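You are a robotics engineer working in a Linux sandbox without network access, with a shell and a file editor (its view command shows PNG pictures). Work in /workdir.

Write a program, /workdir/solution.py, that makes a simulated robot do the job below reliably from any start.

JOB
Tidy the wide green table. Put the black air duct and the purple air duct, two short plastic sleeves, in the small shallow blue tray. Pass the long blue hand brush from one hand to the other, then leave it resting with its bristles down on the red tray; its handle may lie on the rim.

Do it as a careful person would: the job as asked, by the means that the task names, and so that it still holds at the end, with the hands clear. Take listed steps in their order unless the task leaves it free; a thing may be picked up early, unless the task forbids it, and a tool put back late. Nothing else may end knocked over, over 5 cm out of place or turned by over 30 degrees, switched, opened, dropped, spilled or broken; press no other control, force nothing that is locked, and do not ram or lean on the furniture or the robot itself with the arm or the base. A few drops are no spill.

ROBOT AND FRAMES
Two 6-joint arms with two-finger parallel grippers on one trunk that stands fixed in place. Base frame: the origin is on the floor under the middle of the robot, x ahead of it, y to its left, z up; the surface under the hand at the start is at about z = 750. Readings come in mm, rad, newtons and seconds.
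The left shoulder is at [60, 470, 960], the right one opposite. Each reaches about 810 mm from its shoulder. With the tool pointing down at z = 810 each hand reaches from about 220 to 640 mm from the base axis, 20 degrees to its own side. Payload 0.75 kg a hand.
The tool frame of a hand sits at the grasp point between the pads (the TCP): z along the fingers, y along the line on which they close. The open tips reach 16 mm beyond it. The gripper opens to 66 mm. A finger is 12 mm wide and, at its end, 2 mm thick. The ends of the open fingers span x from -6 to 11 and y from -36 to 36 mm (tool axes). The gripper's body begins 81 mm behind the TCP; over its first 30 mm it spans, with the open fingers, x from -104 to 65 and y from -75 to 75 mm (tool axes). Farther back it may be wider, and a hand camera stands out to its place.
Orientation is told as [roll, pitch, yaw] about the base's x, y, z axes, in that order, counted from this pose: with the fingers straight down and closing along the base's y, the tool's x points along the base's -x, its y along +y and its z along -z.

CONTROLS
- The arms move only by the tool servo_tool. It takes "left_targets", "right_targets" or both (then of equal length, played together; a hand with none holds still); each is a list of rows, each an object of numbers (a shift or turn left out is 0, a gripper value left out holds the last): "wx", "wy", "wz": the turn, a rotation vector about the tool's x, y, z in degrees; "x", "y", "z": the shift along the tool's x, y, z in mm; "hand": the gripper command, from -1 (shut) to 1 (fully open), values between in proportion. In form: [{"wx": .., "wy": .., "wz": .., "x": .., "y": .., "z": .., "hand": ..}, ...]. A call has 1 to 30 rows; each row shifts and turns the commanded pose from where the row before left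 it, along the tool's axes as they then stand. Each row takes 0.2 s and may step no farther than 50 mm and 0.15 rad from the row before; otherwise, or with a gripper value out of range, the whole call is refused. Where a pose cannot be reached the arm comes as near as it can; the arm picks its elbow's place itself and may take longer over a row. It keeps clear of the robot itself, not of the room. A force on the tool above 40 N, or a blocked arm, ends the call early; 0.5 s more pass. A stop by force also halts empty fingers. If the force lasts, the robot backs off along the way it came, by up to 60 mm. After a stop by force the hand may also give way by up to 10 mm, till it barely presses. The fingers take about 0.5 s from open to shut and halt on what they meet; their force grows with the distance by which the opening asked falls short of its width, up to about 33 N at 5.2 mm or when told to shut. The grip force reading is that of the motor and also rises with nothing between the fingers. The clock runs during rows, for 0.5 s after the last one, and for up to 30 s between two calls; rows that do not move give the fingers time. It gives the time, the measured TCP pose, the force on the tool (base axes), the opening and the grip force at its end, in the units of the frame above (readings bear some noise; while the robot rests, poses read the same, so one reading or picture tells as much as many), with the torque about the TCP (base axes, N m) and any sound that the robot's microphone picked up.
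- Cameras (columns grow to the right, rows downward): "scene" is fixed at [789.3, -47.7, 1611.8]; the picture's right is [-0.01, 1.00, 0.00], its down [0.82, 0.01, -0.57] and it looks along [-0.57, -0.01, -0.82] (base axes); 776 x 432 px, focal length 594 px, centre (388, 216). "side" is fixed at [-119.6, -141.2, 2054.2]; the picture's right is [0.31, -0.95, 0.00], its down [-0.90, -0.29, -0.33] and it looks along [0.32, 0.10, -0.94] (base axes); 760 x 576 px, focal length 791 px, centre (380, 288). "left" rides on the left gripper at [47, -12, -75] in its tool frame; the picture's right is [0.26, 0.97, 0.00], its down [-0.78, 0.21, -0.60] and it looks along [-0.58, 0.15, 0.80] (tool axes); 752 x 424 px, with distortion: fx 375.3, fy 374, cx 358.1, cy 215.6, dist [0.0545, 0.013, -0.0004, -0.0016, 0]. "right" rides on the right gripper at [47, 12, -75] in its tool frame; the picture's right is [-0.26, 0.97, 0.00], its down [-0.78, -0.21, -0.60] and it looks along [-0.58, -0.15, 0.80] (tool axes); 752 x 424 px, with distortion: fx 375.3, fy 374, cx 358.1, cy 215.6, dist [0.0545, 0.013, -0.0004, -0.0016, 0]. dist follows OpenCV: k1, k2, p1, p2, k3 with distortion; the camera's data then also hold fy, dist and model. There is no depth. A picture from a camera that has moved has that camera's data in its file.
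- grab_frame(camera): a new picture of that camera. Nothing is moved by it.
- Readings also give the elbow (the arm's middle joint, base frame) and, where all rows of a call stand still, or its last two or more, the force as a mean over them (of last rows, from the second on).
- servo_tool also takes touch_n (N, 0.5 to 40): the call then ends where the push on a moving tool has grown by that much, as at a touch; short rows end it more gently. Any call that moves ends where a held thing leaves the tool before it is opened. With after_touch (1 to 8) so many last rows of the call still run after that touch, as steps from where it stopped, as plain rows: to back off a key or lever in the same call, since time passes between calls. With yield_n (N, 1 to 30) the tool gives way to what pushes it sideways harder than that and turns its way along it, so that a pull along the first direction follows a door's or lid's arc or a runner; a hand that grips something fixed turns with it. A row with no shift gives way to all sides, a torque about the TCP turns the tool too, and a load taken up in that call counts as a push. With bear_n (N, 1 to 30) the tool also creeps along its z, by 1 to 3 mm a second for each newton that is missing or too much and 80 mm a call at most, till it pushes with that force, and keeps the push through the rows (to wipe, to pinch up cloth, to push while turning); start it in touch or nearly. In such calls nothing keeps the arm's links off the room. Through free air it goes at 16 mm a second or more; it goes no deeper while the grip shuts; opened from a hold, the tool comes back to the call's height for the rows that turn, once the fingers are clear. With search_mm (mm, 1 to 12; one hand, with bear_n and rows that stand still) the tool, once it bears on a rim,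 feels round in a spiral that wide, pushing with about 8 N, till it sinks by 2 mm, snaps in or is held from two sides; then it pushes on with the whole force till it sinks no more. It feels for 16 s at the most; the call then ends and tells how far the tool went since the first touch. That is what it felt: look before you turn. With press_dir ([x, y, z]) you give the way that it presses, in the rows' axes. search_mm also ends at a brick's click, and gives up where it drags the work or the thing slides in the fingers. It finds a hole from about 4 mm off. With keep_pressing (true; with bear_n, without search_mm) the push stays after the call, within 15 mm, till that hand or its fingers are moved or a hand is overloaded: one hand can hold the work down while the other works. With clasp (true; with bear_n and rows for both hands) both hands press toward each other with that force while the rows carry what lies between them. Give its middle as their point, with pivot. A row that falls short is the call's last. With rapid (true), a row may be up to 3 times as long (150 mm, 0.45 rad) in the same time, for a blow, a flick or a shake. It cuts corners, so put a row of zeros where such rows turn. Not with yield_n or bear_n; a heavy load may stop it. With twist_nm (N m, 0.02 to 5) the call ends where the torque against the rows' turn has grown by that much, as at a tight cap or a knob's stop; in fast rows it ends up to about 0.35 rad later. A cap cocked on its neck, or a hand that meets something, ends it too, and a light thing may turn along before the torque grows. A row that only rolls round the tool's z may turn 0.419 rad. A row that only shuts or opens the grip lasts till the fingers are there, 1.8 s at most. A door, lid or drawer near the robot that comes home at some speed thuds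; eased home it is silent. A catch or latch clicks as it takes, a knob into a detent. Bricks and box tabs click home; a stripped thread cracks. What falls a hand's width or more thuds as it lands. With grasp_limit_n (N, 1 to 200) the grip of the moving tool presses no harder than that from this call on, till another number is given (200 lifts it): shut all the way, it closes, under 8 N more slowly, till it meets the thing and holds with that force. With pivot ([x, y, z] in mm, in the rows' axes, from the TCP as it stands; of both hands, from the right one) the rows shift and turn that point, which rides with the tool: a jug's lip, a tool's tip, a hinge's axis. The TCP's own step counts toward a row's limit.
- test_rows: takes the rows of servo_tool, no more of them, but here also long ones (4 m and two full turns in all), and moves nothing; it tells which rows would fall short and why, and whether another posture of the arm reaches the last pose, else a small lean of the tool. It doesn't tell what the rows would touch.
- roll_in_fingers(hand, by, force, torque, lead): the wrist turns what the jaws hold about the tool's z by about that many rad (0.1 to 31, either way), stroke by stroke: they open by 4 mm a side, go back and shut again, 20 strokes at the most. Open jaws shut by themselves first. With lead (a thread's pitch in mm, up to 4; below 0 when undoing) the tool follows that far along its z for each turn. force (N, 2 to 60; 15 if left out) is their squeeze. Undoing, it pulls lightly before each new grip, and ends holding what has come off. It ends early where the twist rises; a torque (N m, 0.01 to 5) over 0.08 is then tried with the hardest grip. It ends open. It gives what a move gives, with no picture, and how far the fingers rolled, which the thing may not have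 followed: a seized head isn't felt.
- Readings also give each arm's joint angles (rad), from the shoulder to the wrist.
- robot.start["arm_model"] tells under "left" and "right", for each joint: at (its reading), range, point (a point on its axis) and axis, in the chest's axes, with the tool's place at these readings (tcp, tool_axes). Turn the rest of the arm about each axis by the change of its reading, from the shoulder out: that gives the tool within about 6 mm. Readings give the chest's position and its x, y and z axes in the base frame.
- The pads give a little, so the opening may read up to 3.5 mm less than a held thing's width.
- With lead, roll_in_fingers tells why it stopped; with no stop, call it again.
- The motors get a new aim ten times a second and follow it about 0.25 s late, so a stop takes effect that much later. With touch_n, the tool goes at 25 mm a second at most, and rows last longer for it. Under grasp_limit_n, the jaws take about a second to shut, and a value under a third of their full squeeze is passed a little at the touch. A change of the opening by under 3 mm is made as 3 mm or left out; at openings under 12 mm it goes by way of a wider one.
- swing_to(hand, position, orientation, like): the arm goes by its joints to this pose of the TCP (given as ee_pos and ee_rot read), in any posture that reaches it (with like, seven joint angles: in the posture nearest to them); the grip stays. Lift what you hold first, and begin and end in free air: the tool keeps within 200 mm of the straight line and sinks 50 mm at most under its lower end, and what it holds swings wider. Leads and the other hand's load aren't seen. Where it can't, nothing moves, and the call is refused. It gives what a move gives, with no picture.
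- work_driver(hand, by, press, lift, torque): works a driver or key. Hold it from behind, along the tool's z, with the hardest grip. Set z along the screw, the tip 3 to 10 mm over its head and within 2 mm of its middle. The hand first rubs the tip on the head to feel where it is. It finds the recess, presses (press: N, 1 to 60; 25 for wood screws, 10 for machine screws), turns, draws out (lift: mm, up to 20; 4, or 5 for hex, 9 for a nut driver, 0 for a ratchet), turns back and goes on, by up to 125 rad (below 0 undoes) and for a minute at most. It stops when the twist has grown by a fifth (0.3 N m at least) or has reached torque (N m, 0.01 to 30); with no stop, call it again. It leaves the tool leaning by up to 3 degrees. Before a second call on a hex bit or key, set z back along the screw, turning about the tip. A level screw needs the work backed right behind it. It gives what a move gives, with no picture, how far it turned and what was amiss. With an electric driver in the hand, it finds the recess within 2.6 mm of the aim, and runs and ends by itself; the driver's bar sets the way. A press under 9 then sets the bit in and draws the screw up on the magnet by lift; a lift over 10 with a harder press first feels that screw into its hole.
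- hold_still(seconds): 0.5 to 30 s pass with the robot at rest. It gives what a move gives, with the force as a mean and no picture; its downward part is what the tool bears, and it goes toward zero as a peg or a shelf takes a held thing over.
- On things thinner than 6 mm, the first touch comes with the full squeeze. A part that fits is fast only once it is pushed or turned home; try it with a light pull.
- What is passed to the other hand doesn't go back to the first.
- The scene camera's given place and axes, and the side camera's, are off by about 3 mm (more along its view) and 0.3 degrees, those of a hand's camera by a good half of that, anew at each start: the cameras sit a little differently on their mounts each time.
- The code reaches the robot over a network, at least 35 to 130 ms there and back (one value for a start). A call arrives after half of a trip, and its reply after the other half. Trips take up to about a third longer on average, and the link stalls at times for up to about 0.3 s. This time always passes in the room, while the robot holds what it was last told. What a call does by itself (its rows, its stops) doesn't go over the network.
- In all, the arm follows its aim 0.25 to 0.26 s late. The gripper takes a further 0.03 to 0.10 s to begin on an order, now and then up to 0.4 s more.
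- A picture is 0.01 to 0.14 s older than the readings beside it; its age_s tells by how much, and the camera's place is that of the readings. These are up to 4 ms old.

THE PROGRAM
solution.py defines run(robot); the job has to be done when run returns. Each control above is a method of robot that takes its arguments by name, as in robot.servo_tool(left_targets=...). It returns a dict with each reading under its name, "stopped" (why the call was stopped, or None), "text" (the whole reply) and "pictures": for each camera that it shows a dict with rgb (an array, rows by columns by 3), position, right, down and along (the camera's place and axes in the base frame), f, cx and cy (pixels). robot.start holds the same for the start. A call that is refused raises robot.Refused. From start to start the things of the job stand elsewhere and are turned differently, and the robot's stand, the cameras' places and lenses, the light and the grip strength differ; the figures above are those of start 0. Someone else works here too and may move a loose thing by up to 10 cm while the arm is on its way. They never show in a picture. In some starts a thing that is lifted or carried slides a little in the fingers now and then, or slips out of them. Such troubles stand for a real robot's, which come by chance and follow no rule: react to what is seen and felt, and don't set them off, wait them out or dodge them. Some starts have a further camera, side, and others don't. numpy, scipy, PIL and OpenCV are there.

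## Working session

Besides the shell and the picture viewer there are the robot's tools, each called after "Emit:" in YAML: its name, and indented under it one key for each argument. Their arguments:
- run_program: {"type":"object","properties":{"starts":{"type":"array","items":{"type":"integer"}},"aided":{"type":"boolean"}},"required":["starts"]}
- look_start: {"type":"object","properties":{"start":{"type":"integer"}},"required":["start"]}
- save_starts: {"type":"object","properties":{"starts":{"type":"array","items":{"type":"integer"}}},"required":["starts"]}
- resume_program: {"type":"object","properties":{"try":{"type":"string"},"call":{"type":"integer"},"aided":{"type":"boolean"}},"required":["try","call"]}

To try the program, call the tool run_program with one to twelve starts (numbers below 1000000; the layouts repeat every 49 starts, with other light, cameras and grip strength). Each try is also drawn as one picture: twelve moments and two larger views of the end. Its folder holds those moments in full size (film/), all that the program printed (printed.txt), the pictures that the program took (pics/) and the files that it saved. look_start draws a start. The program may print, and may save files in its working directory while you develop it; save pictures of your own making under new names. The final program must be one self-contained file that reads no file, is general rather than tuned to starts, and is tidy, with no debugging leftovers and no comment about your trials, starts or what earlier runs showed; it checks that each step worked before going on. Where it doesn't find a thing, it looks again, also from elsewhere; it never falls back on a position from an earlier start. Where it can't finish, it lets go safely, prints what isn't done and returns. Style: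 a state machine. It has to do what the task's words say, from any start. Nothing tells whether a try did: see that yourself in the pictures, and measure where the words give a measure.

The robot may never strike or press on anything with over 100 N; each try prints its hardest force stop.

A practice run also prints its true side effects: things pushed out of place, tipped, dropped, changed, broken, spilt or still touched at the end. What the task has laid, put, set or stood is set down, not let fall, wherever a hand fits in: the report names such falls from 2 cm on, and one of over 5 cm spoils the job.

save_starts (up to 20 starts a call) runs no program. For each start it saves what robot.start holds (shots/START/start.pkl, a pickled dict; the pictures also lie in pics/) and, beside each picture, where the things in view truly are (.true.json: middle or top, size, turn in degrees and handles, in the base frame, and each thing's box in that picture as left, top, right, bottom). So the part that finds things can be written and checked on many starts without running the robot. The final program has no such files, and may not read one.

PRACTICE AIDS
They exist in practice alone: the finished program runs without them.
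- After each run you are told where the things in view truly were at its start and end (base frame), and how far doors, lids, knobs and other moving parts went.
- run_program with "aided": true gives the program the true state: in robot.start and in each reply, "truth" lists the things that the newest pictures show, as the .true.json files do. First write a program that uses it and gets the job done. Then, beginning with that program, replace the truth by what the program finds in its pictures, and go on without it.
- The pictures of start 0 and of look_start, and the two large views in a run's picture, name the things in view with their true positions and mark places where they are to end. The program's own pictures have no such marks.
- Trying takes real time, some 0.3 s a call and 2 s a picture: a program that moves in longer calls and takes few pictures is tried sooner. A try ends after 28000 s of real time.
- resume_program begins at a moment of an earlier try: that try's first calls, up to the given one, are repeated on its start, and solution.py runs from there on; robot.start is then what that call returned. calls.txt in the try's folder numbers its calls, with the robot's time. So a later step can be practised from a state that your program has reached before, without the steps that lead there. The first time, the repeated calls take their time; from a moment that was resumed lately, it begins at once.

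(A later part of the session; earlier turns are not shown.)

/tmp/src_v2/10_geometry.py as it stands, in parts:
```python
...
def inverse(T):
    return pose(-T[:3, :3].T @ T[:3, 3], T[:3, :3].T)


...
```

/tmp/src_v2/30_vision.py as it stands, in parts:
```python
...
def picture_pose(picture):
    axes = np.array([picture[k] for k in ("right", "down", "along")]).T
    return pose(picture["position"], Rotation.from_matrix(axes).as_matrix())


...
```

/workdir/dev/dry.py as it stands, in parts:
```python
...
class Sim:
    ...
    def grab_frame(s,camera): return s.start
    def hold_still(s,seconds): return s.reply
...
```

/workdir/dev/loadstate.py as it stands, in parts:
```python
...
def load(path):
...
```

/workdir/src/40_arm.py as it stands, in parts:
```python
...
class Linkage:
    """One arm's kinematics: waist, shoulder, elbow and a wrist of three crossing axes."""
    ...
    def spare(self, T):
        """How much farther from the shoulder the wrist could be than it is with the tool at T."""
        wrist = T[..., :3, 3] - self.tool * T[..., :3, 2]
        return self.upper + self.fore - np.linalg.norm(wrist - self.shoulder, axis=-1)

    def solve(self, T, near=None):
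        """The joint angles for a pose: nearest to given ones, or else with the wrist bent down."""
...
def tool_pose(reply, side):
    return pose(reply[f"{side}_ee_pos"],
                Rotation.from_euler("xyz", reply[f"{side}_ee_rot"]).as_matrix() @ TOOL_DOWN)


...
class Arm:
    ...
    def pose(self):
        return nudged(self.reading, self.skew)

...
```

View /tmp/ends.png

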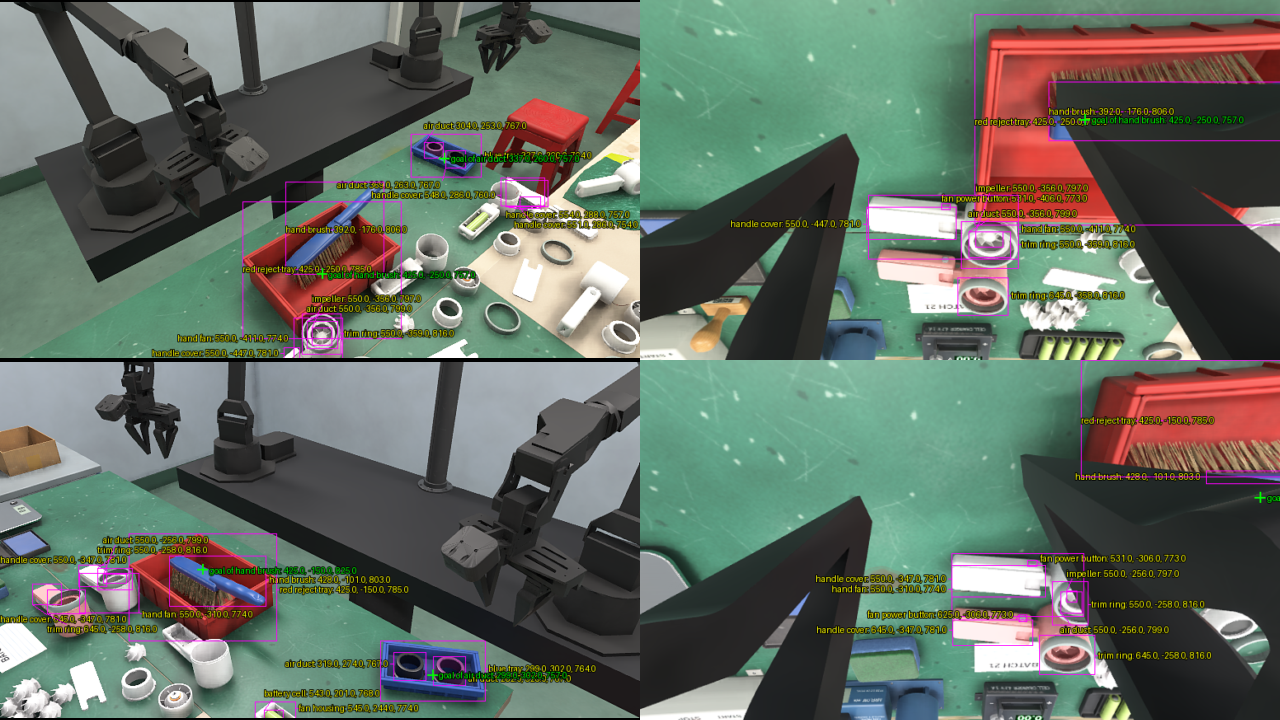

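Emit:
run_program:
  starts: [5390,5394,5398,5402,5406,5410,5414,5419,5422,5428,5430,5431]

```text
start 5390: the program ran to its end; ended at 160 s after 123 calls; force stops 0; side effects: none; picture: runs/056_start5390/film.png
truly, at the start (base frame, mm): air duct middle [325.0, 70.0, 763.0], turned 175.0 degrees; blue tray middle [391.0, 182.0, 764.0], turned 20.0 degrees; air duct middle [412.0, 55.0, 763.0], turned 106.0 degrees; hand brush middle [310.0, -139.0, 789.0], turned -90.0 degrees; red reject tray middle [425.0, -200.0, 785.0], turned -90.0 degrees; trim ring middle [550.0, -309.0, 816.0], turned -90.0 degrees; cell spring middle [533.0, -146.0, 764.0], slid to -0.0 (shut 0.0, open 3.0); air duct middle [550.0, -306.0, 799.0], turned -90.0 degrees; impeller middle [550.0, -306.0, 797.0], turned -90.0 degrees; fan power button middle [526.0, 195.0, 773.0], slid to -0.0 (shut 0.0, open 2.0); fan housing middle [539.0, -70.0, 774.0], turned -95.0 degrees; battery cell middle [545.0, 147.0, 768.0], turned -90.0 degrees; cell spring middle [545.0, 113.0, 763.0], slid to 1.3 (shut 0.0, open 3.0); fan housing middle [545.0, 190.0, 774.0], turned -90.0 degrees; fan power button middle [531.0, -356.0, 773.0], slid to -0.0 (shut 0.0, open 2.0); hand fan middle [550.0, -361.0, 774.0], turned -90.0 degrees
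truly, at the end (base frame, mm): air duct middle [424.0, 193.0, 767.0], turned -165.0 degrees; blue tray middle [395.0, 183.0, 764.0], turned 20.0 degrees; air duct middle [364.0, 174.0, 767.0], turned 44.0 degrees; hand brush middle [429.0, -152.0, 803.0], turned -89.0 degrees; red reject tray middle [433.0, -200.0, 785.0], turned -90.0 degrees; trim ring middle [550.0, -309.0, 816.0], turned -90.0 degrees; fan power button middle [531.0, -356.0, 773.0], slid to -0.0 (shut 0.0, open 2.0); handle cover middle [550.0, -397.0, 781.0], turned -90.0 degrees; air duct middle [550.0, -306.0, 799.0], turned -90.0 degrees; impeller middle [550.0, -306.0, 797.0], turned -90.0 degrees; hand fan middle [550.0, -361.0, 774.0], turned -90.0 degrees; handle cover middle [548.0, 336.0, 760.0], turned -6.0 degrees; handle cover middle [554.0, 338.0, 757.0], turned 7.0 degrees; handle cover middle [551.0, 336.0, 754.0], turned -3.0 degrees; fan power button middle [625.0, -356.0, 773.0], slid to -0.0 (shut 0.0, open 2.0); trim ring middle [645.0, -308.0, 816.0], turned -90.0 degrees
truly, parts that move: cell spring slides from 0 (shut) to 3 (open) mm: -0 at the start, -0 to 1.3 on the way, -0 at the end; fan power button slides from 0 (shut) to 2 (open) mm: -0 at the start, -0 to -0 on the way, -0 at the end; motor shaft turns from 0 (shut) to 360 (open) degrees: 0 at the start, 0 to 0 on the way, 0 at the end
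The job is done.

start 5394: the program ran to its end; ended at 195 s after 137 calls; force stops 4, the hardest at 40 N; side effects: none; picture: runs/056_start5394/film.png
truly, at the start (base frame, mm): air duct middle [269.0, 145.0, 763.0], turned 136.0 degrees; blue tray middle [337.0, 260.0, 764.0], turned -171.0 degrees; air duct middle [440.0, 51.0, 763.0], turned 60.0 degrees; hand brush middle [277.0, -348.0, 789.0], turned 87.0 degrees; red reject tray middle [425.0, -250.0, 785.0], turned -90.0 degrees; fan power button middle [526.0, 145.0, 773.0], slid to -0.0 (shut 0.0, open 2.0); fan housing middle [545.0, 140.0, 774.0], turned -90.0 degrees; battery cell middle [545.0, 97.0, 768.0], turned -90.0 degrees; fan power button middle [520.0, -115.0, 773.0], slid to -0.0 (shut 0.0, open 2.0); motor lead middle [574.0, 211.0, 789.0]; fan housing middle [539.0, -120.0, 774.0], turned -95.0 degrees; impeller middle [622.0, 205.0, 789.0], turned -90.0 degrees; handle cover middle [548.0, 286.0, 760.0], turned -6.0 degrees; air duct middle [620.0, 100.0, 763.0], turned -90.0 degrees; handle cover middle [551.0, 286.0, 754.0], turned -3.0 degrees; handle cover middle [554.0, 288.0, 757.0], turned 7.0 degrees
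truly, at the end (base frame, mm): air duct middle [370.0, 261.0, 767.0], turned 146.0 degrees; blue tray middle [337.0, 259.0, 764.0], turned -171.0 degrees; air duct middle [305.0, 253.0, 767.0], turned -6.0 degrees; hand brush middle [386.0, -180.0, 805.0], turned -62.0 degrees; red reject tray middle [425.0, -250.0, 785.0], turned -90.0 degrees; trim ring middle [550.0, -359.0, 816.0], turned -90.0 degrees; fan power button middle [531.0, -406.0, 773.0], slid to -0.0 (shut 0.0, open 2.0); air duct middle [550.0, -356.0, 799.0], turned -90.0 degrees; impeller middle [550.0, -356.0, 797.0], turned -90.0 degrees; handle cover middle [550.0, -447.0, 781.0], turned -90.0 degrees; hand fan middle [550.0, -411.0, 774.0], turned -90.0 degrees; handle cover middle [548.0, 286.0, 760.0], turned -6.0 degrees; handle cover middle [554.0, 288.0, 757.0], turned 7.0 degrees; handle cover middle [548.0, 288.0, 751.0], turned 4.0 degrees; trim ring middle [645.0, -358.0, 816.0], turned -90.0 degrees; fan power button middle [625.0, -406.0, 773.0], slid to -0.0 (shut 0.0, open 2.0)
truly, parts that move: fan power button slides from 0 (shut) to 2 (open) mm: -0 at the start, -0 to -0 on the way, -0 at the end; motor shaft turns from 0 (shut) to 360 (open) degrees: 0 at the start, 0 to 0 on the way, 0 at the end; cell spring slides from 0 (shut) to 3 (open) mm: 1.3 at the start, 1.3 to 1.3 on the way, 1.3 at the end
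The job is done.

start 5398: the program ran to its end; ended at 183 s after 123 calls; force stops 0; side effects: none; picture: runs/056_start5398/film.png
truly, at the start (base frame, mm): air duct middle [307.0, 63.0, 763.0], turned -174.0 degrees; blue tray middle [433.0, 273.0, 764.0], turned -55.0 degrees; air duct middle [508.0, 39.0, 763.0], turned -88.0 degrees; hand brush middle [347.0, -189.0, 789.0], turned 87.0 degrees; red reject tray middle [475.0, -200.0, 785.0], turned -90.0 degrees; fan power button middle [576.0, 195.0, 773.0], slid to -0.0 (shut 0.0, open 2.0); battery cell middle [595.0, 147.0, 768.0], turned -90.0 degrees; fan housing middle [595.0, 190.0, 774.0], turned -90.0 degrees; fan power button middle [570.0, -65.0, 773.0], slid to -0.0 (shut 0.0, open 2.0); fan housing middle [589.0, -70.0, 774.0], turned -95.0 degrees; motor lead middle [624.0, 261.0, 789.0]; air duct middle [670.0, 150.0, 763.0], turned -90.0 degrees; motor shaft middle [672.0, -5.0, 780.0], turned to 0.0 degrees (shut 0.0, open 360.0); impeller middle [672.0, 255.0, 789.0], turned -90.0 degrees; handle cover middle [598.0, 336.0, 760.0], turned -6.0 degrees; cell spring middle [583.0, -146.0, 764.0], slid to -0.0 (shut 0.0, open 3.0)
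truly, at the end (base frame, mm): air duct middle [456.0, 232.0, 767.0], turned -105.0 degrees; blue tray middle [434.0, 272.0, 764.0], turned -55.0 degrees; air duct middle [415.0, 298.0, 767.0], turned 157.0 degrees; hand brush middle [474.0, -246.0, 803.0], turned 90.0 degrees; red reject tray middle [476.0, -201.0, 785.0], turned -90.0 degrees; fan power button middle [581.0, -356.0, 773.0], slid to -0.0 (shut 0.0, open 2.0); trim ring middle [600.0, -309.0, 816.0], turned -90.0 degrees; handle cover middle [600.0, -397.0, 781.0], turned -90.0 degrees; air duct middle [600.0, -306.0, 799.0], turned -90.0 degrees; impeller middle [600.0, -306.0, 797.0], turned -90.0 degrees; hand fan middle [600.0, -361.0, 774.0], turned -90.0 degrees; handle cover middle [598.0, 336.0, 760.0], turned -6.0 degrees; handle cover middle [598.0, 338.0, 751.0], turned 4.0 degrees; handle cover middle [604.0, 338.0, 757.0], turned 7.0 degrees; handle cover middle [601.0, 336.0, 754.0], turned -3.0 degrees; fan housing middle [595.0, 190.0, 774.0], turned -90.0 degrees
truly, parts that move: fan power button slides from 0 (shut) to 2 (open) mm: -0 at the start, -0 to -0 on the way, -0 at the end; motor shaft turns from 0 (shut) to 360 (open) degrees: 0 at the start, 0 to 0 on the way, 0 at the end; cell spring slides from 0 (shut) to 3 (open) mm: -0 at the start, -0 to 1.3 on the way, -0 at the end
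The job is done.

start 5402: the program ran to its end; ended at 172 s after 134 calls; force stops 0; side effects: none; picture: runs/056_start5402/film.png
truly, at the start (base frame, mm): air duct middle [328.0, -8.0, 763.0], turned -2.0 degrees; blue tray middle [363.0, 167.0, 764.0], turned -66.0 degrees; air duct middle [439.0, -67.0, 763.0], turned -11.0 degrees; hand brush middle [310.0, -189.0, 789.0], turned -90.0 degrees; red reject tray middle [425.0, -250.0, 785.0], turned -90.0 degrees; trim ring middle [550.0, -359.0, 816.0], turned -90.0 degrees; air duct middle [550.0, -356.0, 799.0], turned -90.0 degrees; impeller middle [550.0, -356.0, 797.0], turned -90.0 degrees; fan housing middle [539.0, -120.0, 774.0], turned -95.0 degrees; fan power button middle [531.0, -406.0, 773.0], slid to -0.0 (shut 0.0, open 2.0); hand fan middle [550.0, -411.0, 774.0], turned -90.0 degrees; impeller middle [605.0, -210.0, 757.0], turned -90.0 degrees; handle cover middle [550.0, -447.0, 781.0], turned -90.0 degrees; trim ring middle [645.0, -358.0, 816.0], turned -90.0 degrees; air duct middle [645.0, -356.0, 799.0], turned -90.0 degrees; impeller middle [645.0, -356.0, 797.0], turned -90.0 degrees
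truly, at the end (base frame, mm): air duct middle [376.0, 137.0, 767.0], turned 51.0 degrees; blue tray middle [363.0, 167.0, 764.0], turned -66.0 degrees; air duct middle [355.0, 199.0, 767.0], turned 89.0 degrees; hand brush middle [424.0, -200.0, 803.0], turned -89.0 degrees; red reject tray middle [425.0, -250.0, 785.0], turned -90.0 degrees; trim ring middle [550.0, -359.0, 816.0], turned -90.0 degrees; air duct middle [550.0, -356.0, 799.0], turned -90.0 degrees; fan power button middle [531.0, -406.0, 773.0], slid to -0.0 (shut 0.0, open 2.0); impeller middle [550.0, -356.0, 797.0], turned -90.0 degrees; handle cover middle [550.0, -447.0, 781.0], turned -90.0 degrees; hand fan middle [550.0, -411.0, 774.0], turned -90.0 degrees; handle cover middle [548.0, 286.0, 760.0], turned -6.0 degrees; handle cover middle [554.0, 288.0, 757.0], turned 7.0 degrees; handle cover middle [548.0, 288.0, 751.0], turned 4.0 degrees; handle cover middle [551.0, 286.0, 754.0], turned -3.0 degrees; trim ring middle [645.0, -358.0, 816.0], turned -90.0 degrees
truly, parts that move: fan power button slides from 0 (shut) to 2 (open) mm: -0 at the start, -0 to -0 on the way, -0 at the end; cell spring slides from 0 (shut) to 3 (open) mm: 1.3 at the start, -0 to 1.3 on the way, -0 at the end; motor shaft turns from 0 (shut) to 360 (open) degrees: 0 at the start, 0 to 0 on the way, 0 at the end
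The job is done.

start 5406: the program ran to its end; ended at 145 s after 113 calls; force stops 0; side effects: none; picture: runs/056_start5406/film.png
truly, at the start (base frame, mm): air duct middle [309.0, 189.0, 763.0], turned -167.0 degrees; blue tray middle [426.0, 205.0, 764.0], turned 97.0 degrees; air duct middle [433.0, 21.0, 763.0], turned 35.0 degrees; hand brush middle [325.0, -134.0, 789.0], turned -88.0 degrees; red reject tray middle [475.0, -200.0, 785.0], turned -90.0 degrees; fan power button middle [576.0, 195.0, 773.0], slid to -0.0 (shut 0.0, open 2.0); fan housing middle [595.0, 190.0, 774.0], turned -90.0 degrees; battery cell middle [595.0, 147.0, 768.0], turned -90.0 degrees; fan power button middle [570.0, -65.0, 773.0], slid to -0.0 (shut 0.0, open 2.0); trim ring middle [600.0, -309.0, 816.0], turned -90.0 degrees; cell spring middle [583.0, -146.0, 764.0], slid to -0.0 (shut 0.0, open 3.0); fan housing middle [589.0, -70.0, 774.0], turned -95.0 degrees; air duct middle [600.0, -306.0, 799.0], turned -90.0 degrees; impeller middle [600.0, -306.0, 797.0], turned -90.0 degrees; handle cover middle [598.0, 336.0, 760.0], turned -6.0 degrees; handle cover middle [601.0, 336.0, 754.0], turned -3.0 degrees
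truly, at the end (base frame, mm): air duct middle [431.0, 172.0, 767.0], turned -139.0 degrees; blue tray middle [426.0, 205.0, 764.0], turned 97.0 degrees; air duct middle [423.0, 238.0, 767.0], turned 100.0 degrees; hand brush middle [472.0, -152.0, 803.0], turned -89.0 degrees; red reject tray middle [475.0, -200.0, 785.0], turned -90.0 degrees; fan power button middle [581.0, -356.0, 773.0], slid to -0.0 (shut 0.0, open 2.0); trim ring middle [600.0, -309.0, 816.0], turned -90.0 degrees; handle cover middle [600.0, -397.0, 781.0], turned -90.0 degrees; air duct middle [600.0, -306.0, 799.0], turned -90.0 degrees; impeller middle [600.0, -306.0, 797.0], turned -90.0 degrees; hand fan middle [600.0, -361.0, 774.0], turned -90.0 degrees; handle cover middle [598.0, 336.0, 760.0], turned -6.0 degrees; handle cover middle [598.0, 338.0, 751.0], turned 4.0 degrees; handle cover middle [604.0, 338.0, 757.0], turned 7.0 degrees; fan housing middle [595.0, 190.0, 774.0], turned -90.0 degrees; fan power button middle [675.0, -356.0, 773.0], slid to -0.0 (shut 0.0, open 2.0)
truly, parts that move: fan power button slides from 0 (shut) to 2 (open) mm: -0 at the start, -0 to -0 on the way, -0 at the end; cell spring slides from 0 (shut) to 3 (open) mm: -0 at the start, -0 to 1.3 on the way, -0 at the end; motor shaft turns from 0 (shut) to 360 (open) degrees: 0 at the start, 0 to 0 on the way, 0 at the end
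The job is done.

start 5410: the program ran to its end; ended at 221 s after 146 calls; force stops 0; side effects: none; picture: runs/056_start5410/film.png
truly, at the start (base frame, mm): air duct middle [333.0, 138.0, 763.0], turned -45.0 degrees; blue tray middle [293.0, 241.0, 764.0], turned 1.0 degrees; air duct middle [439.0, -19.0, 763.0], turned -100.0 degrees; hand brush middle [274.0, -66.0, 789.0], turned -90.0 degrees; red reject tray middle [425.0, -200.0, 785.0], turned -90.0 degrees; fan power button middle [520.0, -64.0, 773.0], slid to -0.0 (shut 0.0, open 2.0); cell spring middle [533.0, -146.0, 764.0], slid to -0.0 (shut 0.0, open 3.0); fan housing middle [539.0, -70.0, 774.0], turned -95.0 degrees; trim ring middle [550.0, -308.0, 816.0], turned -90.0 degrees; air duct middle [550.0, -306.0, 799.0], turned -90.0 degrees; impeller middle [550.0, -306.0, 797.0], turned -90.0 degrees; fan power button middle [526.0, 195.0, 773.0], slid to -0.0 (shut 0.0, open 2.0); fan housing middle [545.0, 191.0, 774.0], turned -90.0 degrees; battery cell middle [545.0, 147.0, 768.0], turned -90.0 degrees; impeller middle [605.0, -160.0, 757.0], turned -90.0 degrees; motor shaft middle [622.0, -5.0, 780.0], turned to 0.0 degrees (shut 0.0, open 360.0)
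truly, at the end (base frame, mm): air duct middle [338.0, 234.0, 767.0], turned -38.0 degrees; blue tray middle [293.0, 241.0, 764.0], turned 1.0 degrees; air duct middle [263.0, 237.0, 767.0], turned -143.0 degrees; hand brush middle [442.0, -161.0, 802.0], turned -99.0 degrees; red reject tray middle [425.0, -200.0, 785.0], turned -90.0 degrees; trim ring middle [550.0, -308.0, 816.0], turned -90.0 degrees; fan power button middle [531.0, -356.0, 773.0], slid to -0.0 (shut 0.0, open 2.0); handle cover middle [550.0, -397.0, 781.0], turned -90.0 degrees; air duct middle [550.0, -306.0, 799.0], turned -90.0 degrees; impeller middle [550.0, -306.0, 797.0], turned -90.0 degrees; hand fan middle [550.0, -360.0, 774.0], turned -90.0 degrees; handle cover middle [548.0, 336.0, 760.0], turned -6.0 degrees; handle cover middle [554.0, 338.0, 757.0], turned 7.0 degrees; handle cover middle [548.0, 338.0, 751.0], turned 4.0 degrees; fan housing middle [545.0, 191.0, 774.0], turned -90.0 degrees; fan power button middle [625.0, -356.0, 773.0], slid to -0.0 (shut 0.0, open 2.0)
truly, parts that move: fan power button slides from 0 (shut) to 2 (open) mm: -0 at the start, -0 to -0 on the way, -0 at the end; cell spring slides from 0 (shut) to 3 (open) mm: -0 at the start, -0 to 1.3 on the way, -0 at the end; motor shaft turns from 0 (shut) to 360 (open) degrees: 0 at the start, 0 to 0 on the way, 0 at the end
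The job is done.

start 5414: the program ran to its end; ended at 210 s after 142 calls; force stops 0; side effects: none; picture: runs/056_start5414/film.png
truly, at the start (base frame, mm): air duct middle [373.0, 114.0, 763.0], turned 148.0 degrees; blue tray middle [327.0, 292.0, 764.0], turned -33.0 degrees; air duct middle [376.0, -15.0, 763.0], turned -113.0 degrees; hand brush middle [227.0, -109.0, 789.0], turned -90.0 degrees; red reject tray middle [375.0, -200.0, 785.0], turned -90.0 degrees; trim ring middle [500.0, -308.0, 816.0], turned -90.0 degrees; cell spring middle [483.0, -146.0, 764.0], slid to -0.0 (shut 0.0, open 3.0); air duct middle [500.0, -306.0, 799.0], turned -90.0 degrees; impeller middle [500.0, -306.0, 797.0], turned -90.0 degrees; fan housing middle [489.0, -70.0, 774.0], turned -95.0 degrees; fan power button middle [476.0, 195.0, 773.0], slid to -0.0 (shut 0.0, open 2.0); battery cell middle [495.0, 147.0, 768.0], turned -90.0 degrees; fan housing middle [495.0, 190.0, 774.0], turned -90.0 degrees; fan power button middle [481.0, -356.0, 773.0], slid to -0.0 (shut 0.0, open 2.0); impeller middle [555.0, -160.0, 757.0], turned -90.0 degrees; hand fan middle [500.0, -361.0, 774.0], turned -90.0 degrees
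truly, at the end (base frame, mm): air duct middle [353.0, 272.0, 767.0], turned 151.0 degrees; blue tray middle [328.0, 291.0, 764.0], turned -33.0 degrees; air duct middle [299.0, 306.0, 767.0], turned -116.0 degrees; hand brush middle [373.0, -152.0, 803.0], turned -90.0 degrees; red reject tray middle [375.0, -200.0, 785.0], turned -90.0 degrees; trim ring middle [500.0, -308.0, 816.0], turned -90.0 degrees; handle cover middle [500.0, -397.0, 781.0], turned -90.0 degrees; fan power button middle [481.0, -356.0, 773.0], slid to -0.0 (shut 0.0, open 2.0); air duct middle [500.0, -306.0, 799.0], turned -90.0 degrees; impeller middle [500.0, -306.0, 797.0], turned -90.0 degrees; hand fan middle [500.0, -361.0, 774.0], turned -90.0 degrees; handle cover middle [498.0, 336.0, 760.0], turned -6.0 degrees; handle cover middle [504.0, 338.0, 757.0], turned 7.0 degrees; handle cover middle [498.0, 338.0, 751.0], turned 4.0 degrees; fan power button middle [575.0, -356.0, 773.0], slid to -0.0 (shut 0.0, open 2.0); trim ring middle [595.0, -308.0, 816.0], turned -90.0 degrees
truly, parts that move: cell spring slides from 0 (shut) to 3 (open) mm: -0 at the start, -0 to 1.3 on the way, -0 at the end; fan power button slides from 0 (shut) to 2 (open) mm: -0 at the start, -0 to -0 on the way, -0 at the end; motor shaft turns from 0 (shut) to 360 (open) degrees: 0 at the start, 0 to 0 on the way, 0 at the end
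The job is done.

start 5419: the program ran to its end; ended at 176 s after 112 calls; force stops 0; side effects: none; picture: runs/056_start5419/film.png
truly, at the start (base frame, mm): air duct middle [240.0, 163.0, 763.0], turned 5.0 degrees; blue tray middle [287.0, 308.0, 764.0], turned -13.0 degrees; air duct middle [420.0, 90.0, 763.0], turned 94.0 degrees; hand brush middle [218.0, -36.0, 789.0], turned -80.0 degrees; red reject tray middle [375.0, -200.0, 785.0], turned -90.0 degrees; fan power button middle [470.0, -64.0, 773.0], slid to -0.0 (shut 0.0, open 2.0); fan housing middle [489.0, -70.0, 774.0], turned -95.0 degrees; fan power button middle [476.0, 195.0, 773.0], slid to -0.0 (shut 0.0, open 2.0); fan housing middle [495.0, 191.0, 774.0], turned -90.0 degrees; motor lead middle [523.0, 261.0, 789.0]; battery cell middle [495.0, 147.0, 768.0], turned -90.0 degrees; motor shaft middle [572.0, -5.0, 780.0], turned to 0.0 degrees (shut 0.0, open 360.0); motor core middle [572.0, -5.0, 764.0], turned -90.0 degrees; impeller middle [572.0, 255.0, 789.0], turned -90.0 degrees; handle cover middle [498.0, 336.0, 760.0], turned -6.0 degrees; impeller middle [555.0, -160.0, 757.0], turned -90.0 degrees
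truly, at the end (base frame, mm): air duct middle [317.0, 301.0, 767.0], turned 125.0 degrees; blue tray middle [286.0, 308.0, 764.0], turned -13.0 degrees; air duct middle [254.0, 317.0, 767.0], turned 170.0 degrees; hand brush middle [342.0, -159.0, 802.0], turned -81.0 degrees; red reject tray middle [375.0, -200.0, 785.0], turned -90.0 degrees; trim ring middle [500.0, -308.0, 816.0], turned -90.0 degrees; fan power button middle [481.0, -356.0, 773.0], slid to -0.0 (shut 0.0, open 2.0); handle cover middle [500.0, -397.0, 781.0], turned -90.0 degrees; air duct middle [500.0, -306.0, 799.0], turned -90.0 degrees; impeller middle [500.0, -306.0, 797.0], turned -90.0 degrees; hand fan middle [500.0, -360.0, 774.0], turned -90.0 degrees; motor core middle [500.0, -303.0, 772.0], turned -90.0 degrees; handle cover middle [498.0, 336.0, 760.0], turned -6.0 degrees; handle cover middle [504.0, 338.0, 757.0], turned 7.0 degrees; handle cover middle [501.0, 336.0, 754.0], turned -3.0 degrees; handle cover middle [498.0, 338.0, 751.0], turned 4.0 degrees
truly, parts that move: fan power button slides from 0 (shut) to 2 (open) mm: -0 at the start, -0 to -0 on the way, -0 at the end; motor shaft turns from 0 (shut) to 360 (open) degrees: 0 at the start, 0 to 0 on the way, 0 at the end; cell spring slides from 0 (shut) to 3 (open) mm: 1.3 at the start, 1.3 to 1.3 on the way, 1.3 at the end
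The job is done.

start 5422: the program ran to its end; ended at 238 s after 140 calls; force stops 0; side effects: none; picture: runs/056_start5422/film.png
truly, at the start (base frame, mm): air duct middle [284.0, 70.0, 763.0], turned -14.0 degrees; blue tray middle [323.0, 171.0, 764.0], turned -172.0 degrees; air duct middle [327.0, -65.0, 763.0], turned -118.0 degrees; hand brush middle [212.0, -273.0, 789.0], turned 86.0 degrees; red reject tray middle [375.0, -250.0, 785.0], turned -90.0 degrees; cell spring middle [495.0, 63.0, 763.0], slid to 1.3 (shut 0.0, open 3.0); battery cell middle [495.0, 97.0, 768.0], turned -90.0 degrees; fan power button middle [476.0, 145.0, 773.0], slid to -0.0 (shut 0.0, open 2.0); fan housing middle [495.0, 140.0, 774.0], turned -90.0 degrees; trim ring middle [500.0, -358.0, 816.0], turned -90.0 degrees; cell spring middle [483.0, -196.0, 764.0], slid to -0.0 (shut 0.0, open 3.0); fan housing middle [489.0, -120.0, 774.0], turned -95.0 degrees; air duct middle [500.0, -356.0, 799.0], turned -90.0 degrees; impeller middle [500.0, -356.0, 797.0], turned -90.0 degrees; motor shaft middle [572.0, -55.0, 780.0], turned to 0.0 degrees (shut 0.0, open 360.0); air duct middle [570.0, 100.0, 763.0], turned -90.0 degrees
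truly, at the end (base frame, mm): air duct middle [355.0, 174.0, 767.0], turned -16.0 degrees; blue tray middle [324.0, 170.0, 764.0], turned -171.0 degrees; air duct middle [292.0, 162.0, 767.0], turned -141.0 degrees; hand brush middle [361.0, -286.0, 802.0], turned 98.0 degrees; red reject tray middle [374.0, -249.0, 785.0], turned -89.0 degrees; trim ring middle [500.0, -358.0, 816.0], turned -90.0 degrees; air duct middle [500.0, -356.0, 799.0], turned -90.0 degrees; impeller middle [500.0, -356.0, 797.0], turned -90.0 degrees; fan power button middle [481.0, -406.0, 773.0], slid to -0.0 (shut 0.0, open 2.0); handle cover middle [500.0, -447.0, 781.0], turned -90.0 degrees; hand fan middle [500.0, -411.0, 774.0], turned -90.0 degrees; motor core middle [500.0, -353.0, 772.0], turned -90.0 degrees; handle cover middle [498.0, 286.0, 760.0], turned -6.0 degrees; handle cover middle [504.0, 288.0, 757.0], turned 7.0 degrees; handle cover middle [498.0, 288.0, 751.0], turned 4.0 degrees; handle cover middle [501.0, 286.0, 754.0], turned -3.0 degrees
truly, parts that move: cell spring slides from 0 (shut) to 3 (open) mm: 1.3 at the start, -0 to 1.3 on the way, -0 at the end; fan power button slides from 0 (shut) to 2 (open) mm: -0 at the start, -0 to -0 on the way, -0 at the end; motor shaft turns from 0 (shut) to 360 (open) degrees: 0 at the start, 0 to 0 on the way, 0 at the end
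The job is done.

start 5428: the program ran to its end; ended at 250 s after 142 calls; force stops 0; side effects: none; picture: runs/056_start5428/film.png
truly, at the start (base frame, mm): air duct middle [329.0, 4.0, 763.0], turned 129.0 degrees; blue tray middle [399.0, 139.0, 764.0], turned 176.0 degrees; air duct middle [431.0, -17.0, 763.0], turned 41.0 degrees; hand brush middle [339.0, -319.0, 789.0], turned 83.0 degrees; red reject tray middle [475.0, -300.0, 785.0], turned -90.0 degrees; fan power button middle [576.0, 95.0, 773.0], slid to -0.0 (shut 0.0, open 2.0); fan housing middle [595.0, 90.0, 774.0], turned -90.0 degrees; battery cell middle [595.0, 47.0, 768.0], turned -90.0 degrees; motor lead middle [624.0, 161.0, 789.0]; fan power button middle [570.0, -165.0, 773.0], slid to -0.0 (shut 0.0, open 2.0); cell spring middle [583.0, -246.0, 764.0], slid to -0.0 (shut 0.0, open 3.0); handle cover middle [598.0, 236.0, 760.0], turned -6.0 degrees; fan housing middle [589.0, -170.0, 774.0], turned -95.0 degrees; handle cover middle [601.0, 236.0, 754.0], turned -3.0 degrees; impeller middle [672.0, 155.0, 789.0], turned -90.0 degrees; handle cover middle [598.0, 238.0, 751.0], turned 4.0 degrees
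truly, at the end (base frame, mm): air duct middle [431.0, 135.0, 767.0], turned 123.0 degrees; blue tray middle [396.0, 139.0, 764.0], turned 176.0 degrees; air duct middle [364.0, 140.0, 767.0], turned -7.0 degrees; hand brush middle [477.0, -256.0, 803.0], turned -89.0 degrees; red reject tray middle [475.0, -300.0, 785.0], turned -90.0 degrees; trim ring middle [600.0, -409.0, 816.0], turned -90.0 degrees; air duct middle [600.0, -406.0, 799.0], turned -90.0 degrees; impeller middle [600.0, -406.0, 797.0], turned -90.0 degrees; fan power button middle [581.0, -456.0, 773.0], slid to -0.0 (shut 0.0, open 2.0); motor core middle [600.0, -403.0, 772.0], turned -90.0 degrees; hand fan middle [600.0, -461.0, 774.0], turned -90.0 degrees; handle cover middle [600.0, -497.0, 781.0], turned -90.0 degrees; cell spring middle [583.0, -246.0, 764.0], slid to -0.0 (shut 0.0, open 3.0); handle cover middle [598.0, 236.0, 760.0], turned -6.0 degrees; handle cover middle [598.0, 238.0, 751.0], turned 4.0 degrees; handle cover middle [604.0, 238.0, 757.0], turned 7.0 degrees
truly, parts that move: fan power button slides from 0 (shut) to 2 (open) mm: -0 at the start, -0 to -0 on the way, -0 at the end; cell spring slides from 0 (shut) to 3 (open) mm: -0 at the start, -0 to 1.3 on the way, -0 at the end; motor shaft turns from 0 (shut) to 360 (open) degrees: 0 at the start, 0 to 0 on the way, 0 at the end
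The job is done.

start 5430: the program ran to its end; ended at 216 s after 133 calls; force stops 0; side effects: none; picture: runs/056_start5430/film.png
truly, at the start (base frame, mm): air duct middle [216.0, 78.0, 763.0], turned -71.0 degrees; blue tray middle [335.0, 211.0, 764.0], turned 90.0 degrees; air duct middle [361.0, 73.0, 763.0], turned 67.0 degrees; hand brush middle [210.0, -139.0, 789.0], turned -90.0 degrees; red reject tray middle [325.0, -200.0, 785.0], turned -90.0 degrees; fan power button middle [426.0, 195.0, 773.0], slid to -0.0 (shut 0.0, open 2.0); fan housing middle [445.0, 191.0, 774.0], turned -90.0 degrees; motor lead middle [473.0, 261.0, 789.0]; battery cell middle [445.0, 147.0, 768.0], turned -90.0 degrees; cell spring middle [445.0, 113.0, 763.0], slid to 1.3 (shut 0.0, open 3.0); impeller middle [522.0, 255.0, 789.0], turned -90.0 degrees; fan power button middle [420.0, -64.0, 773.0], slid to -0.0 (shut 0.0, open 2.0); cell spring middle [433.0, -146.0, 764.0], slid to -0.0 (shut 0.0, open 3.0); fan housing middle [439.0, -70.0, 774.0], turned -95.0 degrees; air duct middle [520.0, 150.0, 763.0], turned -90.0 degrees; motor core middle [522.0, 255.0, 764.0], turned -90.0 degrees
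truly, at the end (base frame, mm): air duct middle [334.0, 180.0, 767.0], turned -40.0 degrees; blue tray middle [334.0, 213.0, 764.0], turned 90.0 degrees; air duct middle [333.0, 246.0, 767.0], turned 158.0 degrees; hand brush middle [327.0, -153.0, 803.0], turned -90.0 degrees; red reject tray middle [325.0, -200.0, 785.0], turned -90.0 degrees; trim ring middle [450.0, -308.0, 816.0], turned -90.0 degrees; handle cover middle [450.0, -397.0, 781.0], turned -90.0 degrees; fan power button middle [431.0, -356.0, 773.0], slid to -0.0 (shut 0.0, open 2.0); air duct middle [450.0, -306.0, 799.0], turned -90.0 degrees; impeller middle [450.0, -306.0, 797.0], turned -90.0 degrees; hand fan middle [450.0, -360.0, 774.0], turned -90.0 degrees; handle cover middle [448.0, 336.0, 760.0], turned -6.0 degrees; handle cover middle [454.0, 338.0, 757.0], turned 7.0 degrees; handle cover middle [451.0, 336.0, 754.0], turned -3.0 degrees; handle cover middle [448.0, 338.0, 751.0], turned 4.0 degrees; trim ring middle [545.0, -308.0, 816.0], turned -90.0 degrees
truly, parts that move: fan power button slides from 0 (shut) to 2 (open) mm: -0 at the start, -0 to -0 on the way, -0 at the end; cell spring slides from 0 (shut) to 3 (open) mm: 1.3 at the start, -0 to 1.3 on the way, -0 at the end; motor shaft turns from 0 (shut) to 360 (open) degrees: 0 at the start, 0 to 0 on the way, 0 at the end
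The job is done.

start 5431: the program ran to its end; ended at 160 s after 113 calls; force stops 0; side effects: none; picture: runs/056_start5431/film.png
truly, at the start (base frame, mm): air duct middle [236.0, 244.0, 763.0], turned -6.0 degrees; blue tray middle [374.0, 357.0, 764.0], turned 83.0 degrees; air duct middle [380.0, 86.0, 763.0], turned -174.0 degrees; hand brush middle [217.0, -96.0, 789.0], turned -82.0 degrees; red reject tray middle [375.0, -150.0, 785.0], turned -90.0 degrees; motor lead middle [524.0, 311.0, 789.0]; handle cover middle [498.0, 386.0, 760.0], turned -6.0 degrees; handle cover middle [504.0, 388.0, 757.0], turned 7.0 degrees; handle cover middle [501.0, 386.0, 754.0], turned -3.0 degrees; impeller middle [572.0, 305.0, 789.0], turned -90.0 degrees; handle cover middle [498.0, 388.0, 751.0], turned 4.0 degrees; fan power button middle [476.0, 245.0, 773.0], slid to -0.0 (shut 0.0, open 2.0); fan housing middle [495.0, 240.0, 774.0], turned -90.0 degrees; motor core middle [572.0, 305.0, 764.0], turned -90.0 degrees; battery cell middle [495.0, 197.0, 768.0], turned -90.0 degrees; handle cover middle [625.0, 376.0, 760.0], turned -6.0 degrees
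truly, at the end (base frame, mm): air duct middle [369.0, 326.0, 767.0], turned 35.0 degrees; blue tray middle [374.0, 357.0, 764.0], turned 83.0 degrees; air duct middle [377.0, 388.0, 767.0], turned -105.0 degrees; hand brush middle [377.0, -105.0, 803.0], turned -90.0 degrees; red reject tray middle [375.0, -150.0, 785.0], turned -90.0 degrees; handle cover middle [500.0, -347.0, 781.0], turned -90.0 degrees; fan power button middle [481.0, -306.0, 773.0], slid to -0.0 (shut 0.0, open 2.0); trim ring middle [500.0, -258.0, 816.0], turned -90.0 degrees; handle cover middle [498.0, 386.0, 760.0], turned -6.0 degrees; hand fan middle [500.0, -311.0, 774.0], turned -90.0 degrees; air duct middle [500.0, -256.0, 799.0], turned -90.0 degrees; handle cover middle [504.0, 388.0, 757.0], turned 7.0 degrees; impeller middle [500.0, -256.0, 797.0], turned -90.0 degrees; handle cover middle [501.0, 386.0, 754.0], turned -3.0 degrees; fan housing middle [495.0, 240.0, 774.0], turned -90.0 degrees; impeller middle [572.0, 305.0, 789.0], turned -90.0 degrees
truly, parts that move: fan power button slides from 0 (shut) to 2 (open) mm: -0 at the start, -0 to -0 on the way, -0 at the end; motor shaft turns from 0 (shut) to 360 (open) degrees: 0 at the start, 0 to 0 on the way, 0 at the end
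The job is done.
```

View /workdir/runs/056_start5394/film.png

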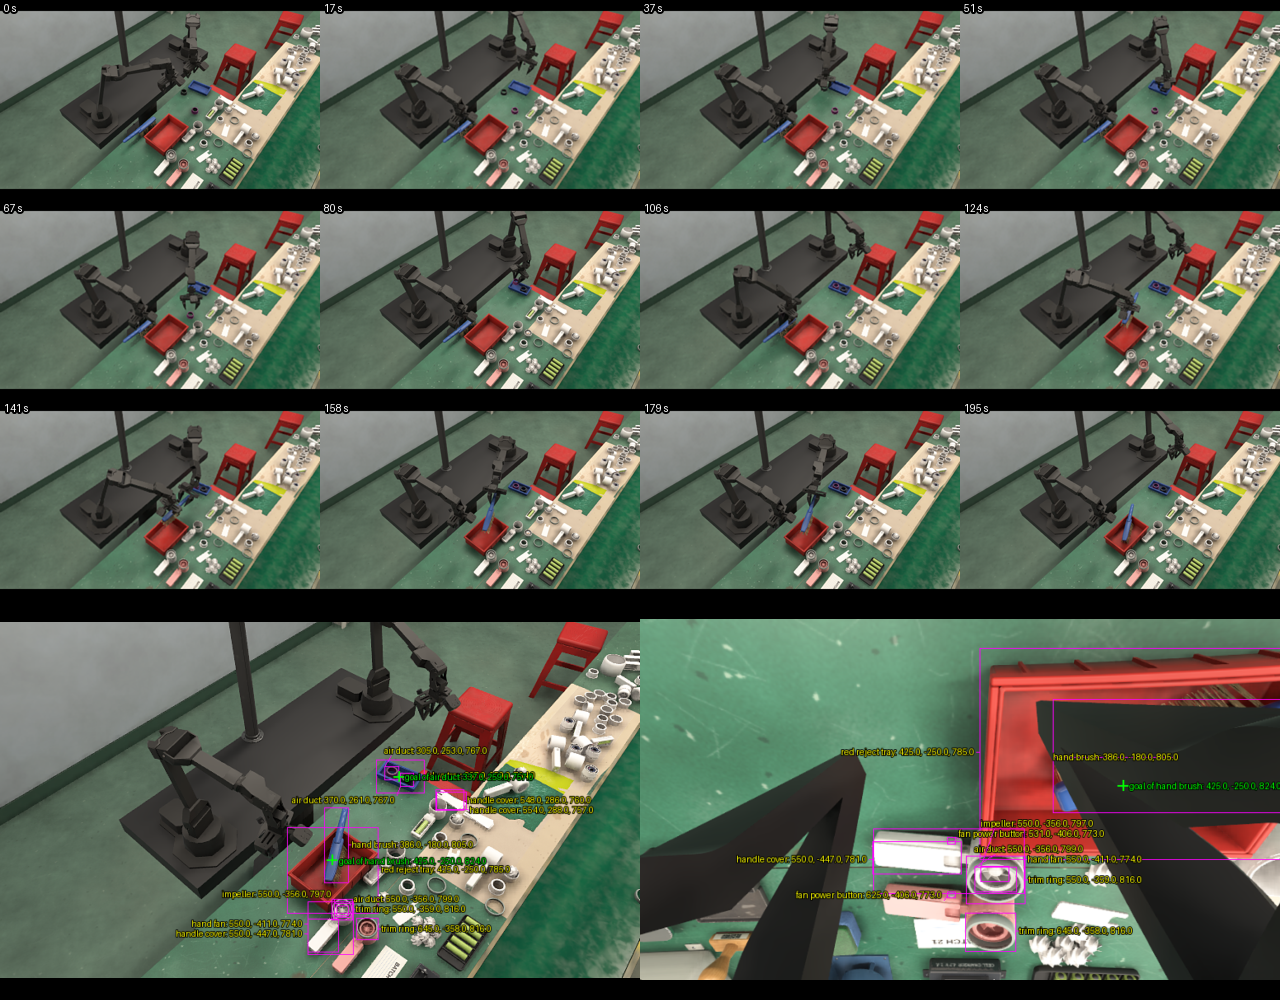

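```bash
cd /workdir; grep -n -B1 "hold_still" runs/056_start5394/calls.txt | cut -d- -f2- | cut -d: -f2-; tail -45 runs/056_start5394/calls.txt | tr '\n' ';'
```

```text
110 161.1 s servo_tool
111 162.7 s hold_still
112 163.9 s servo_tool
113 165.5 s hold_still
114 166.6 s servo_tool
115 168.3 s hold_still
116 169.5 s servo_tool
117 171.2 s hold_still
93 136.7 s grab_frame;94 138.5 s servo_tool;95 138.6 s grab_frame;96 139.8 s servo_tool;97 140.7 s servo_tool;98 141.7 s servo_tool;99 145.6 s servo_tool;100 147.2 s servo_tool;101 152.8 s servo_tool;102 152.9 s grab_frame;103 154.1 s grab_frame;104 154.3 s grab_frame;105 155.8 s servo_tool;106 157.7 s servo_tool;107 158.4 s grab_frame;108 158.6 s grab_frame;109 159.5 s grab_frame;110 161.1 s servo_tool;111 162.7 s hold_still;112 163.9 s servo_tool;113 165.5 s hold_still;114 166.6 s servo_tool;115 168.3 s hold_still;116 169.5 s servo_tool;117 171.2 s hold_still;118 172.6 s servo_tool;119 173.7 s servo_tool;120 175.0 s servo_tool;121 175.7 s grab_frame;122 175.9 s grab_frame;123 176.7 s grab_frame;124 178.0 s servo_tool;125 178.9 s servo_tool;126 179.4 s grab_frame;127 179.6 s grab_frame;128 180.4 s grab_frame;129 182.9 s servo_tool;130 184.8 s servo_tool;131 187.6 s servo_tool;132 189.3 s servo_tool;133 190.4 s servo_tool;134 190.5 s grab_frame;135 194.1 s servo_tool;136 194.9 s grab_frame;137 195.1 s grab_frame;
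```

```bash
cd /workdir && cat > /tmp/probe_stop.py <<'EOF'
def run(robot):
    s = robot.start
    print(s["stopped"])
    print("\n".join(l for l in s["text"].splitlines() if l.startswith("left")))
    from PIL import Image
    ims = [Image.fromarray(robot.grab_frame(camera=c)["pictures"][c]["rgb"]) for c in ("scene", "left")]
    out = Image.new("RGB", (1300, 424))
    out.paste(ims[0].crop((300, 100, 580, 320)).resize((540, 424)), (0, 0))
    out.paste(ims[1], (545, 0))
    out.save("probe.png")
    r = robot.hold_still(seconds=1.0)
    print("\n".join(l for l in r["text"].splitlines() if l.startswith("left_ft") or l.startswith("left_ee_pos")))
EOF
cp /tmp/probe_stop.py solution.py
```

```text
(no output)
```

Emit:
resume_program:
  try: "056_start5394"
  call: 114
  aided: true

```text
start 5394: the program ran to its end; ended at 169 s after 3 calls; force stops 3, the hardest at 40 N; side effects: brush is still touched; picture: runs/057_start5394/film.png
truly, at the start (base frame, mm): air duct middle [269.0, 145.0, 763.0], turned 136.0 degrees; blue tray middle [337.0, 260.0, 764.0], turned -171.0 degrees; air duct middle [440.0, 51.0, 763.0], turned 60.0 degrees; hand brush middle [277.0, -348.0, 789.0], turned 87.0 degrees; red reject tray middle [425.0, -250.0, 785.0], turned -90.0 degrees; fan power button middle [526.0, 145.0, 773.0], slid to -0.0 (shut 0.0, open 2.0); fan housing middle [545.0, 140.0, 774.0], turned -90.0 degrees; battery cell middle [545.0, 97.0, 768.0], turned -90.0 degrees; fan power button middle [520.0, -115.0, 773.0], slid to -0.0 (shut 0.0, open 2.0); motor lead middle [574.0, 211.0, 789.0]; fan housing middle [539.0, -120.0, 774.0], turned -95.0 degrees; impeller middle [622.0, 205.0, 789.0], turned -90.0 degrees; handle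 cover middle [548.0, 286.0, 760.0], turned -6.0 degrees; air duct middle [620.0, 100.0, 763.0], turned -90.0 degrees; handle cover middle [551.0, 286.0, 754.0], turned -3.0 degrees; handle cover middle [554.0, 288.0, 757.0], turned 7.0 degrees
truly, at the end (base frame, mm): air duct middle [370.0, 261.0, 767.0], turned 146.0 degrees; blue tray middle [337.0, 259.0, 764.0], turned -171.0 degrees; air duct middle [305.0, 253.0, 767.0], turned -6.0 degrees; hand brush middle [377.0, -163.0, 869.0], turned -68.0 degrees; red reject tray middle [425.0, -250.0, 785.0], turned -90.0 degrees; fan housing middle [539.0, -120.0, 774.0], turned -95.0 degrees; trim ring middle [550.0, -359.0, 816.0], turned -90.0 degrees; fan power button middle [531.0, -406.0, 773.0], slid to -0.0 (shut 0.0, open 2.0); air duct middle [550.0, -356.0, 799.0], turned -90.0 degrees; impeller middle [550.0, -356.0, 797.0], turned -90.0 degrees; motor shaft middle [622.0, -55.0, 780.0], turned to 0.0 degrees (shut 0.0, open 360.0); handle cover middle [550.0, -447.0, 781.0], turned -90.0 degrees; impeller middle [605.0, -210.0, 757.0], turned -90.0 degrees; hand fan middle [550.0, -411.0, 774.0], turned -90.0 degrees; motor core middle [622.0, -55.0, 764.0], turned -90.0 degrees; air duct middle [642.0, -135.0, 763.0], turned -90.0 degrees
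truly, parts that move: fan power button slides from 0 (shut) to 2 (open) mm: -0 at the start, -0 to -0 on the way, -0 at the end; motor shaft turns from 0 (shut) to 360 (open) degrees: 0 at the start, 0 to 0 on the way, 0 at the end
stopped in row 3 (left hand): the force on the tool passed its limit at 40 N (the readings are from after the stop); the commanded pose is now the measured one
left_ee_pos: [360.8, -117.9, 904.4]
left_ee_rot: [-0.028, -0.524, -1.152]
left_ft_force: [-9.6, 18.4, -6.7]
left_torque: [-0.13, 0.01, -0.01]
left_grip_width: 21.6
left_finger_force: 27.1
left_joint angles: [1.079, 0.843, 0.0, 0.853, 0.08, 0.925, -0.113]
left_elbow: [184.9, 238.1, 1114.9]
left joints allow a turn about the tool's z of: [2.967, -3.142]
left_ee_pos: [361.2, -118.8, 906.5]
left_ft_force: [-9.0, 16.9, -5.0]
```

```bash
cd /workdir && cp /tmp/solution_final_v3.py solution.py; ls -d runs/057*
```

```text
runs/057_start5394
```

View /workdir/runs/057_start5394/probe.png

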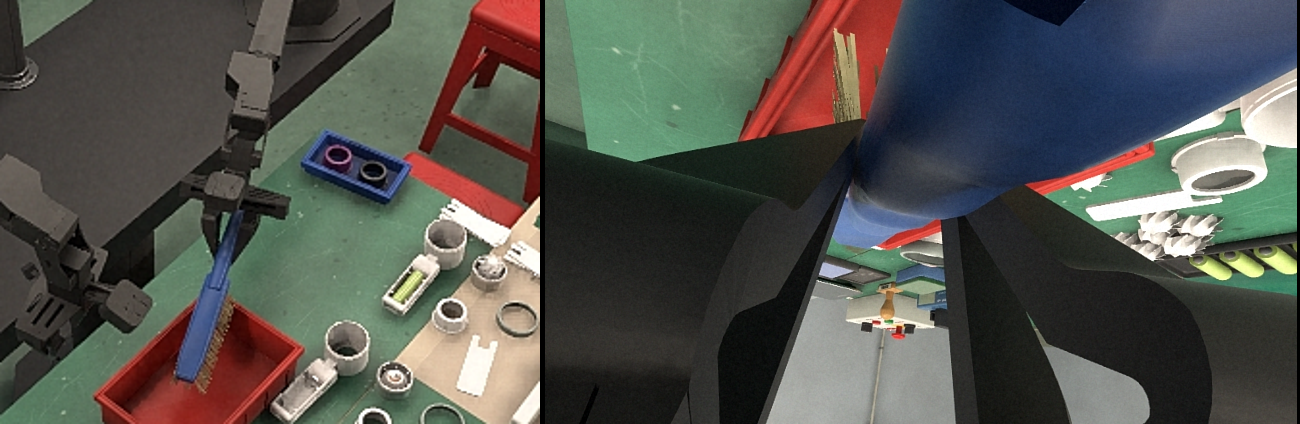

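```bash
cd /workdir && export OMP_NUM_THREADS=1 OPENBLAS_NUM_THREADS=1 && python3 - <<'EOF'
import pickle, numpy as np, solution as S, json, glob
st=pickle.load(open('shots/4/start.pkl','rb'))
link=S.Linkage(st['arm_model']['left'], S.pose(st['chest position']))
T=S.pose([360.8,-117.9,904.4], S.Rotation.from_euler('xyz',[-0.028,-0.524,-1.152]).as_matrix()@S.TOOL_DOWN)
print('spare',link.spare(T), link.solve(T).round(2))
cam=S.inverse(S.tool_pose(st,'left'))@S.picture_pose(st['pictures']['left'])
for f in sorted(glob.glob('runs/056_start5394/pics/*left.json'))[-5:]:
    d=json.load(open(f)); P=S.picture_pose(d)@S.inverse(cam); print(f[-14:], P[:3,3].round(0), 'spare', link.spare(P).round(0), link.solve(P).round(2))
EOF
```

```text
spare 32.671997908913 [ 1.08  0.84  0.86  0.08  0.92 -0.11]
/120_left.json [395. -48. 902.] spare 94.0 [ 0.84  0.65  1.32  0.83  0.71 -1.25]
/127_left.json [ 374. -127.  956.] spare 15.0 [ 1.07  0.87  0.64  0.05  1.06 -0.08]
/142_left.json [ 370. -135.  952.] spare 19.0 [ 1.08  0.86  0.7   0.07  0.98 -0.12]
/147_left.json [ 374. -134.  941.] spare 27.0 [ 1.07  0.83  0.8   0.1   0.87 -0.13]
/154_left.json [331. -43. 916.] spare 132.0 [ 1.07  0.47  1.54  0.13  0.49 -0.18]
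```

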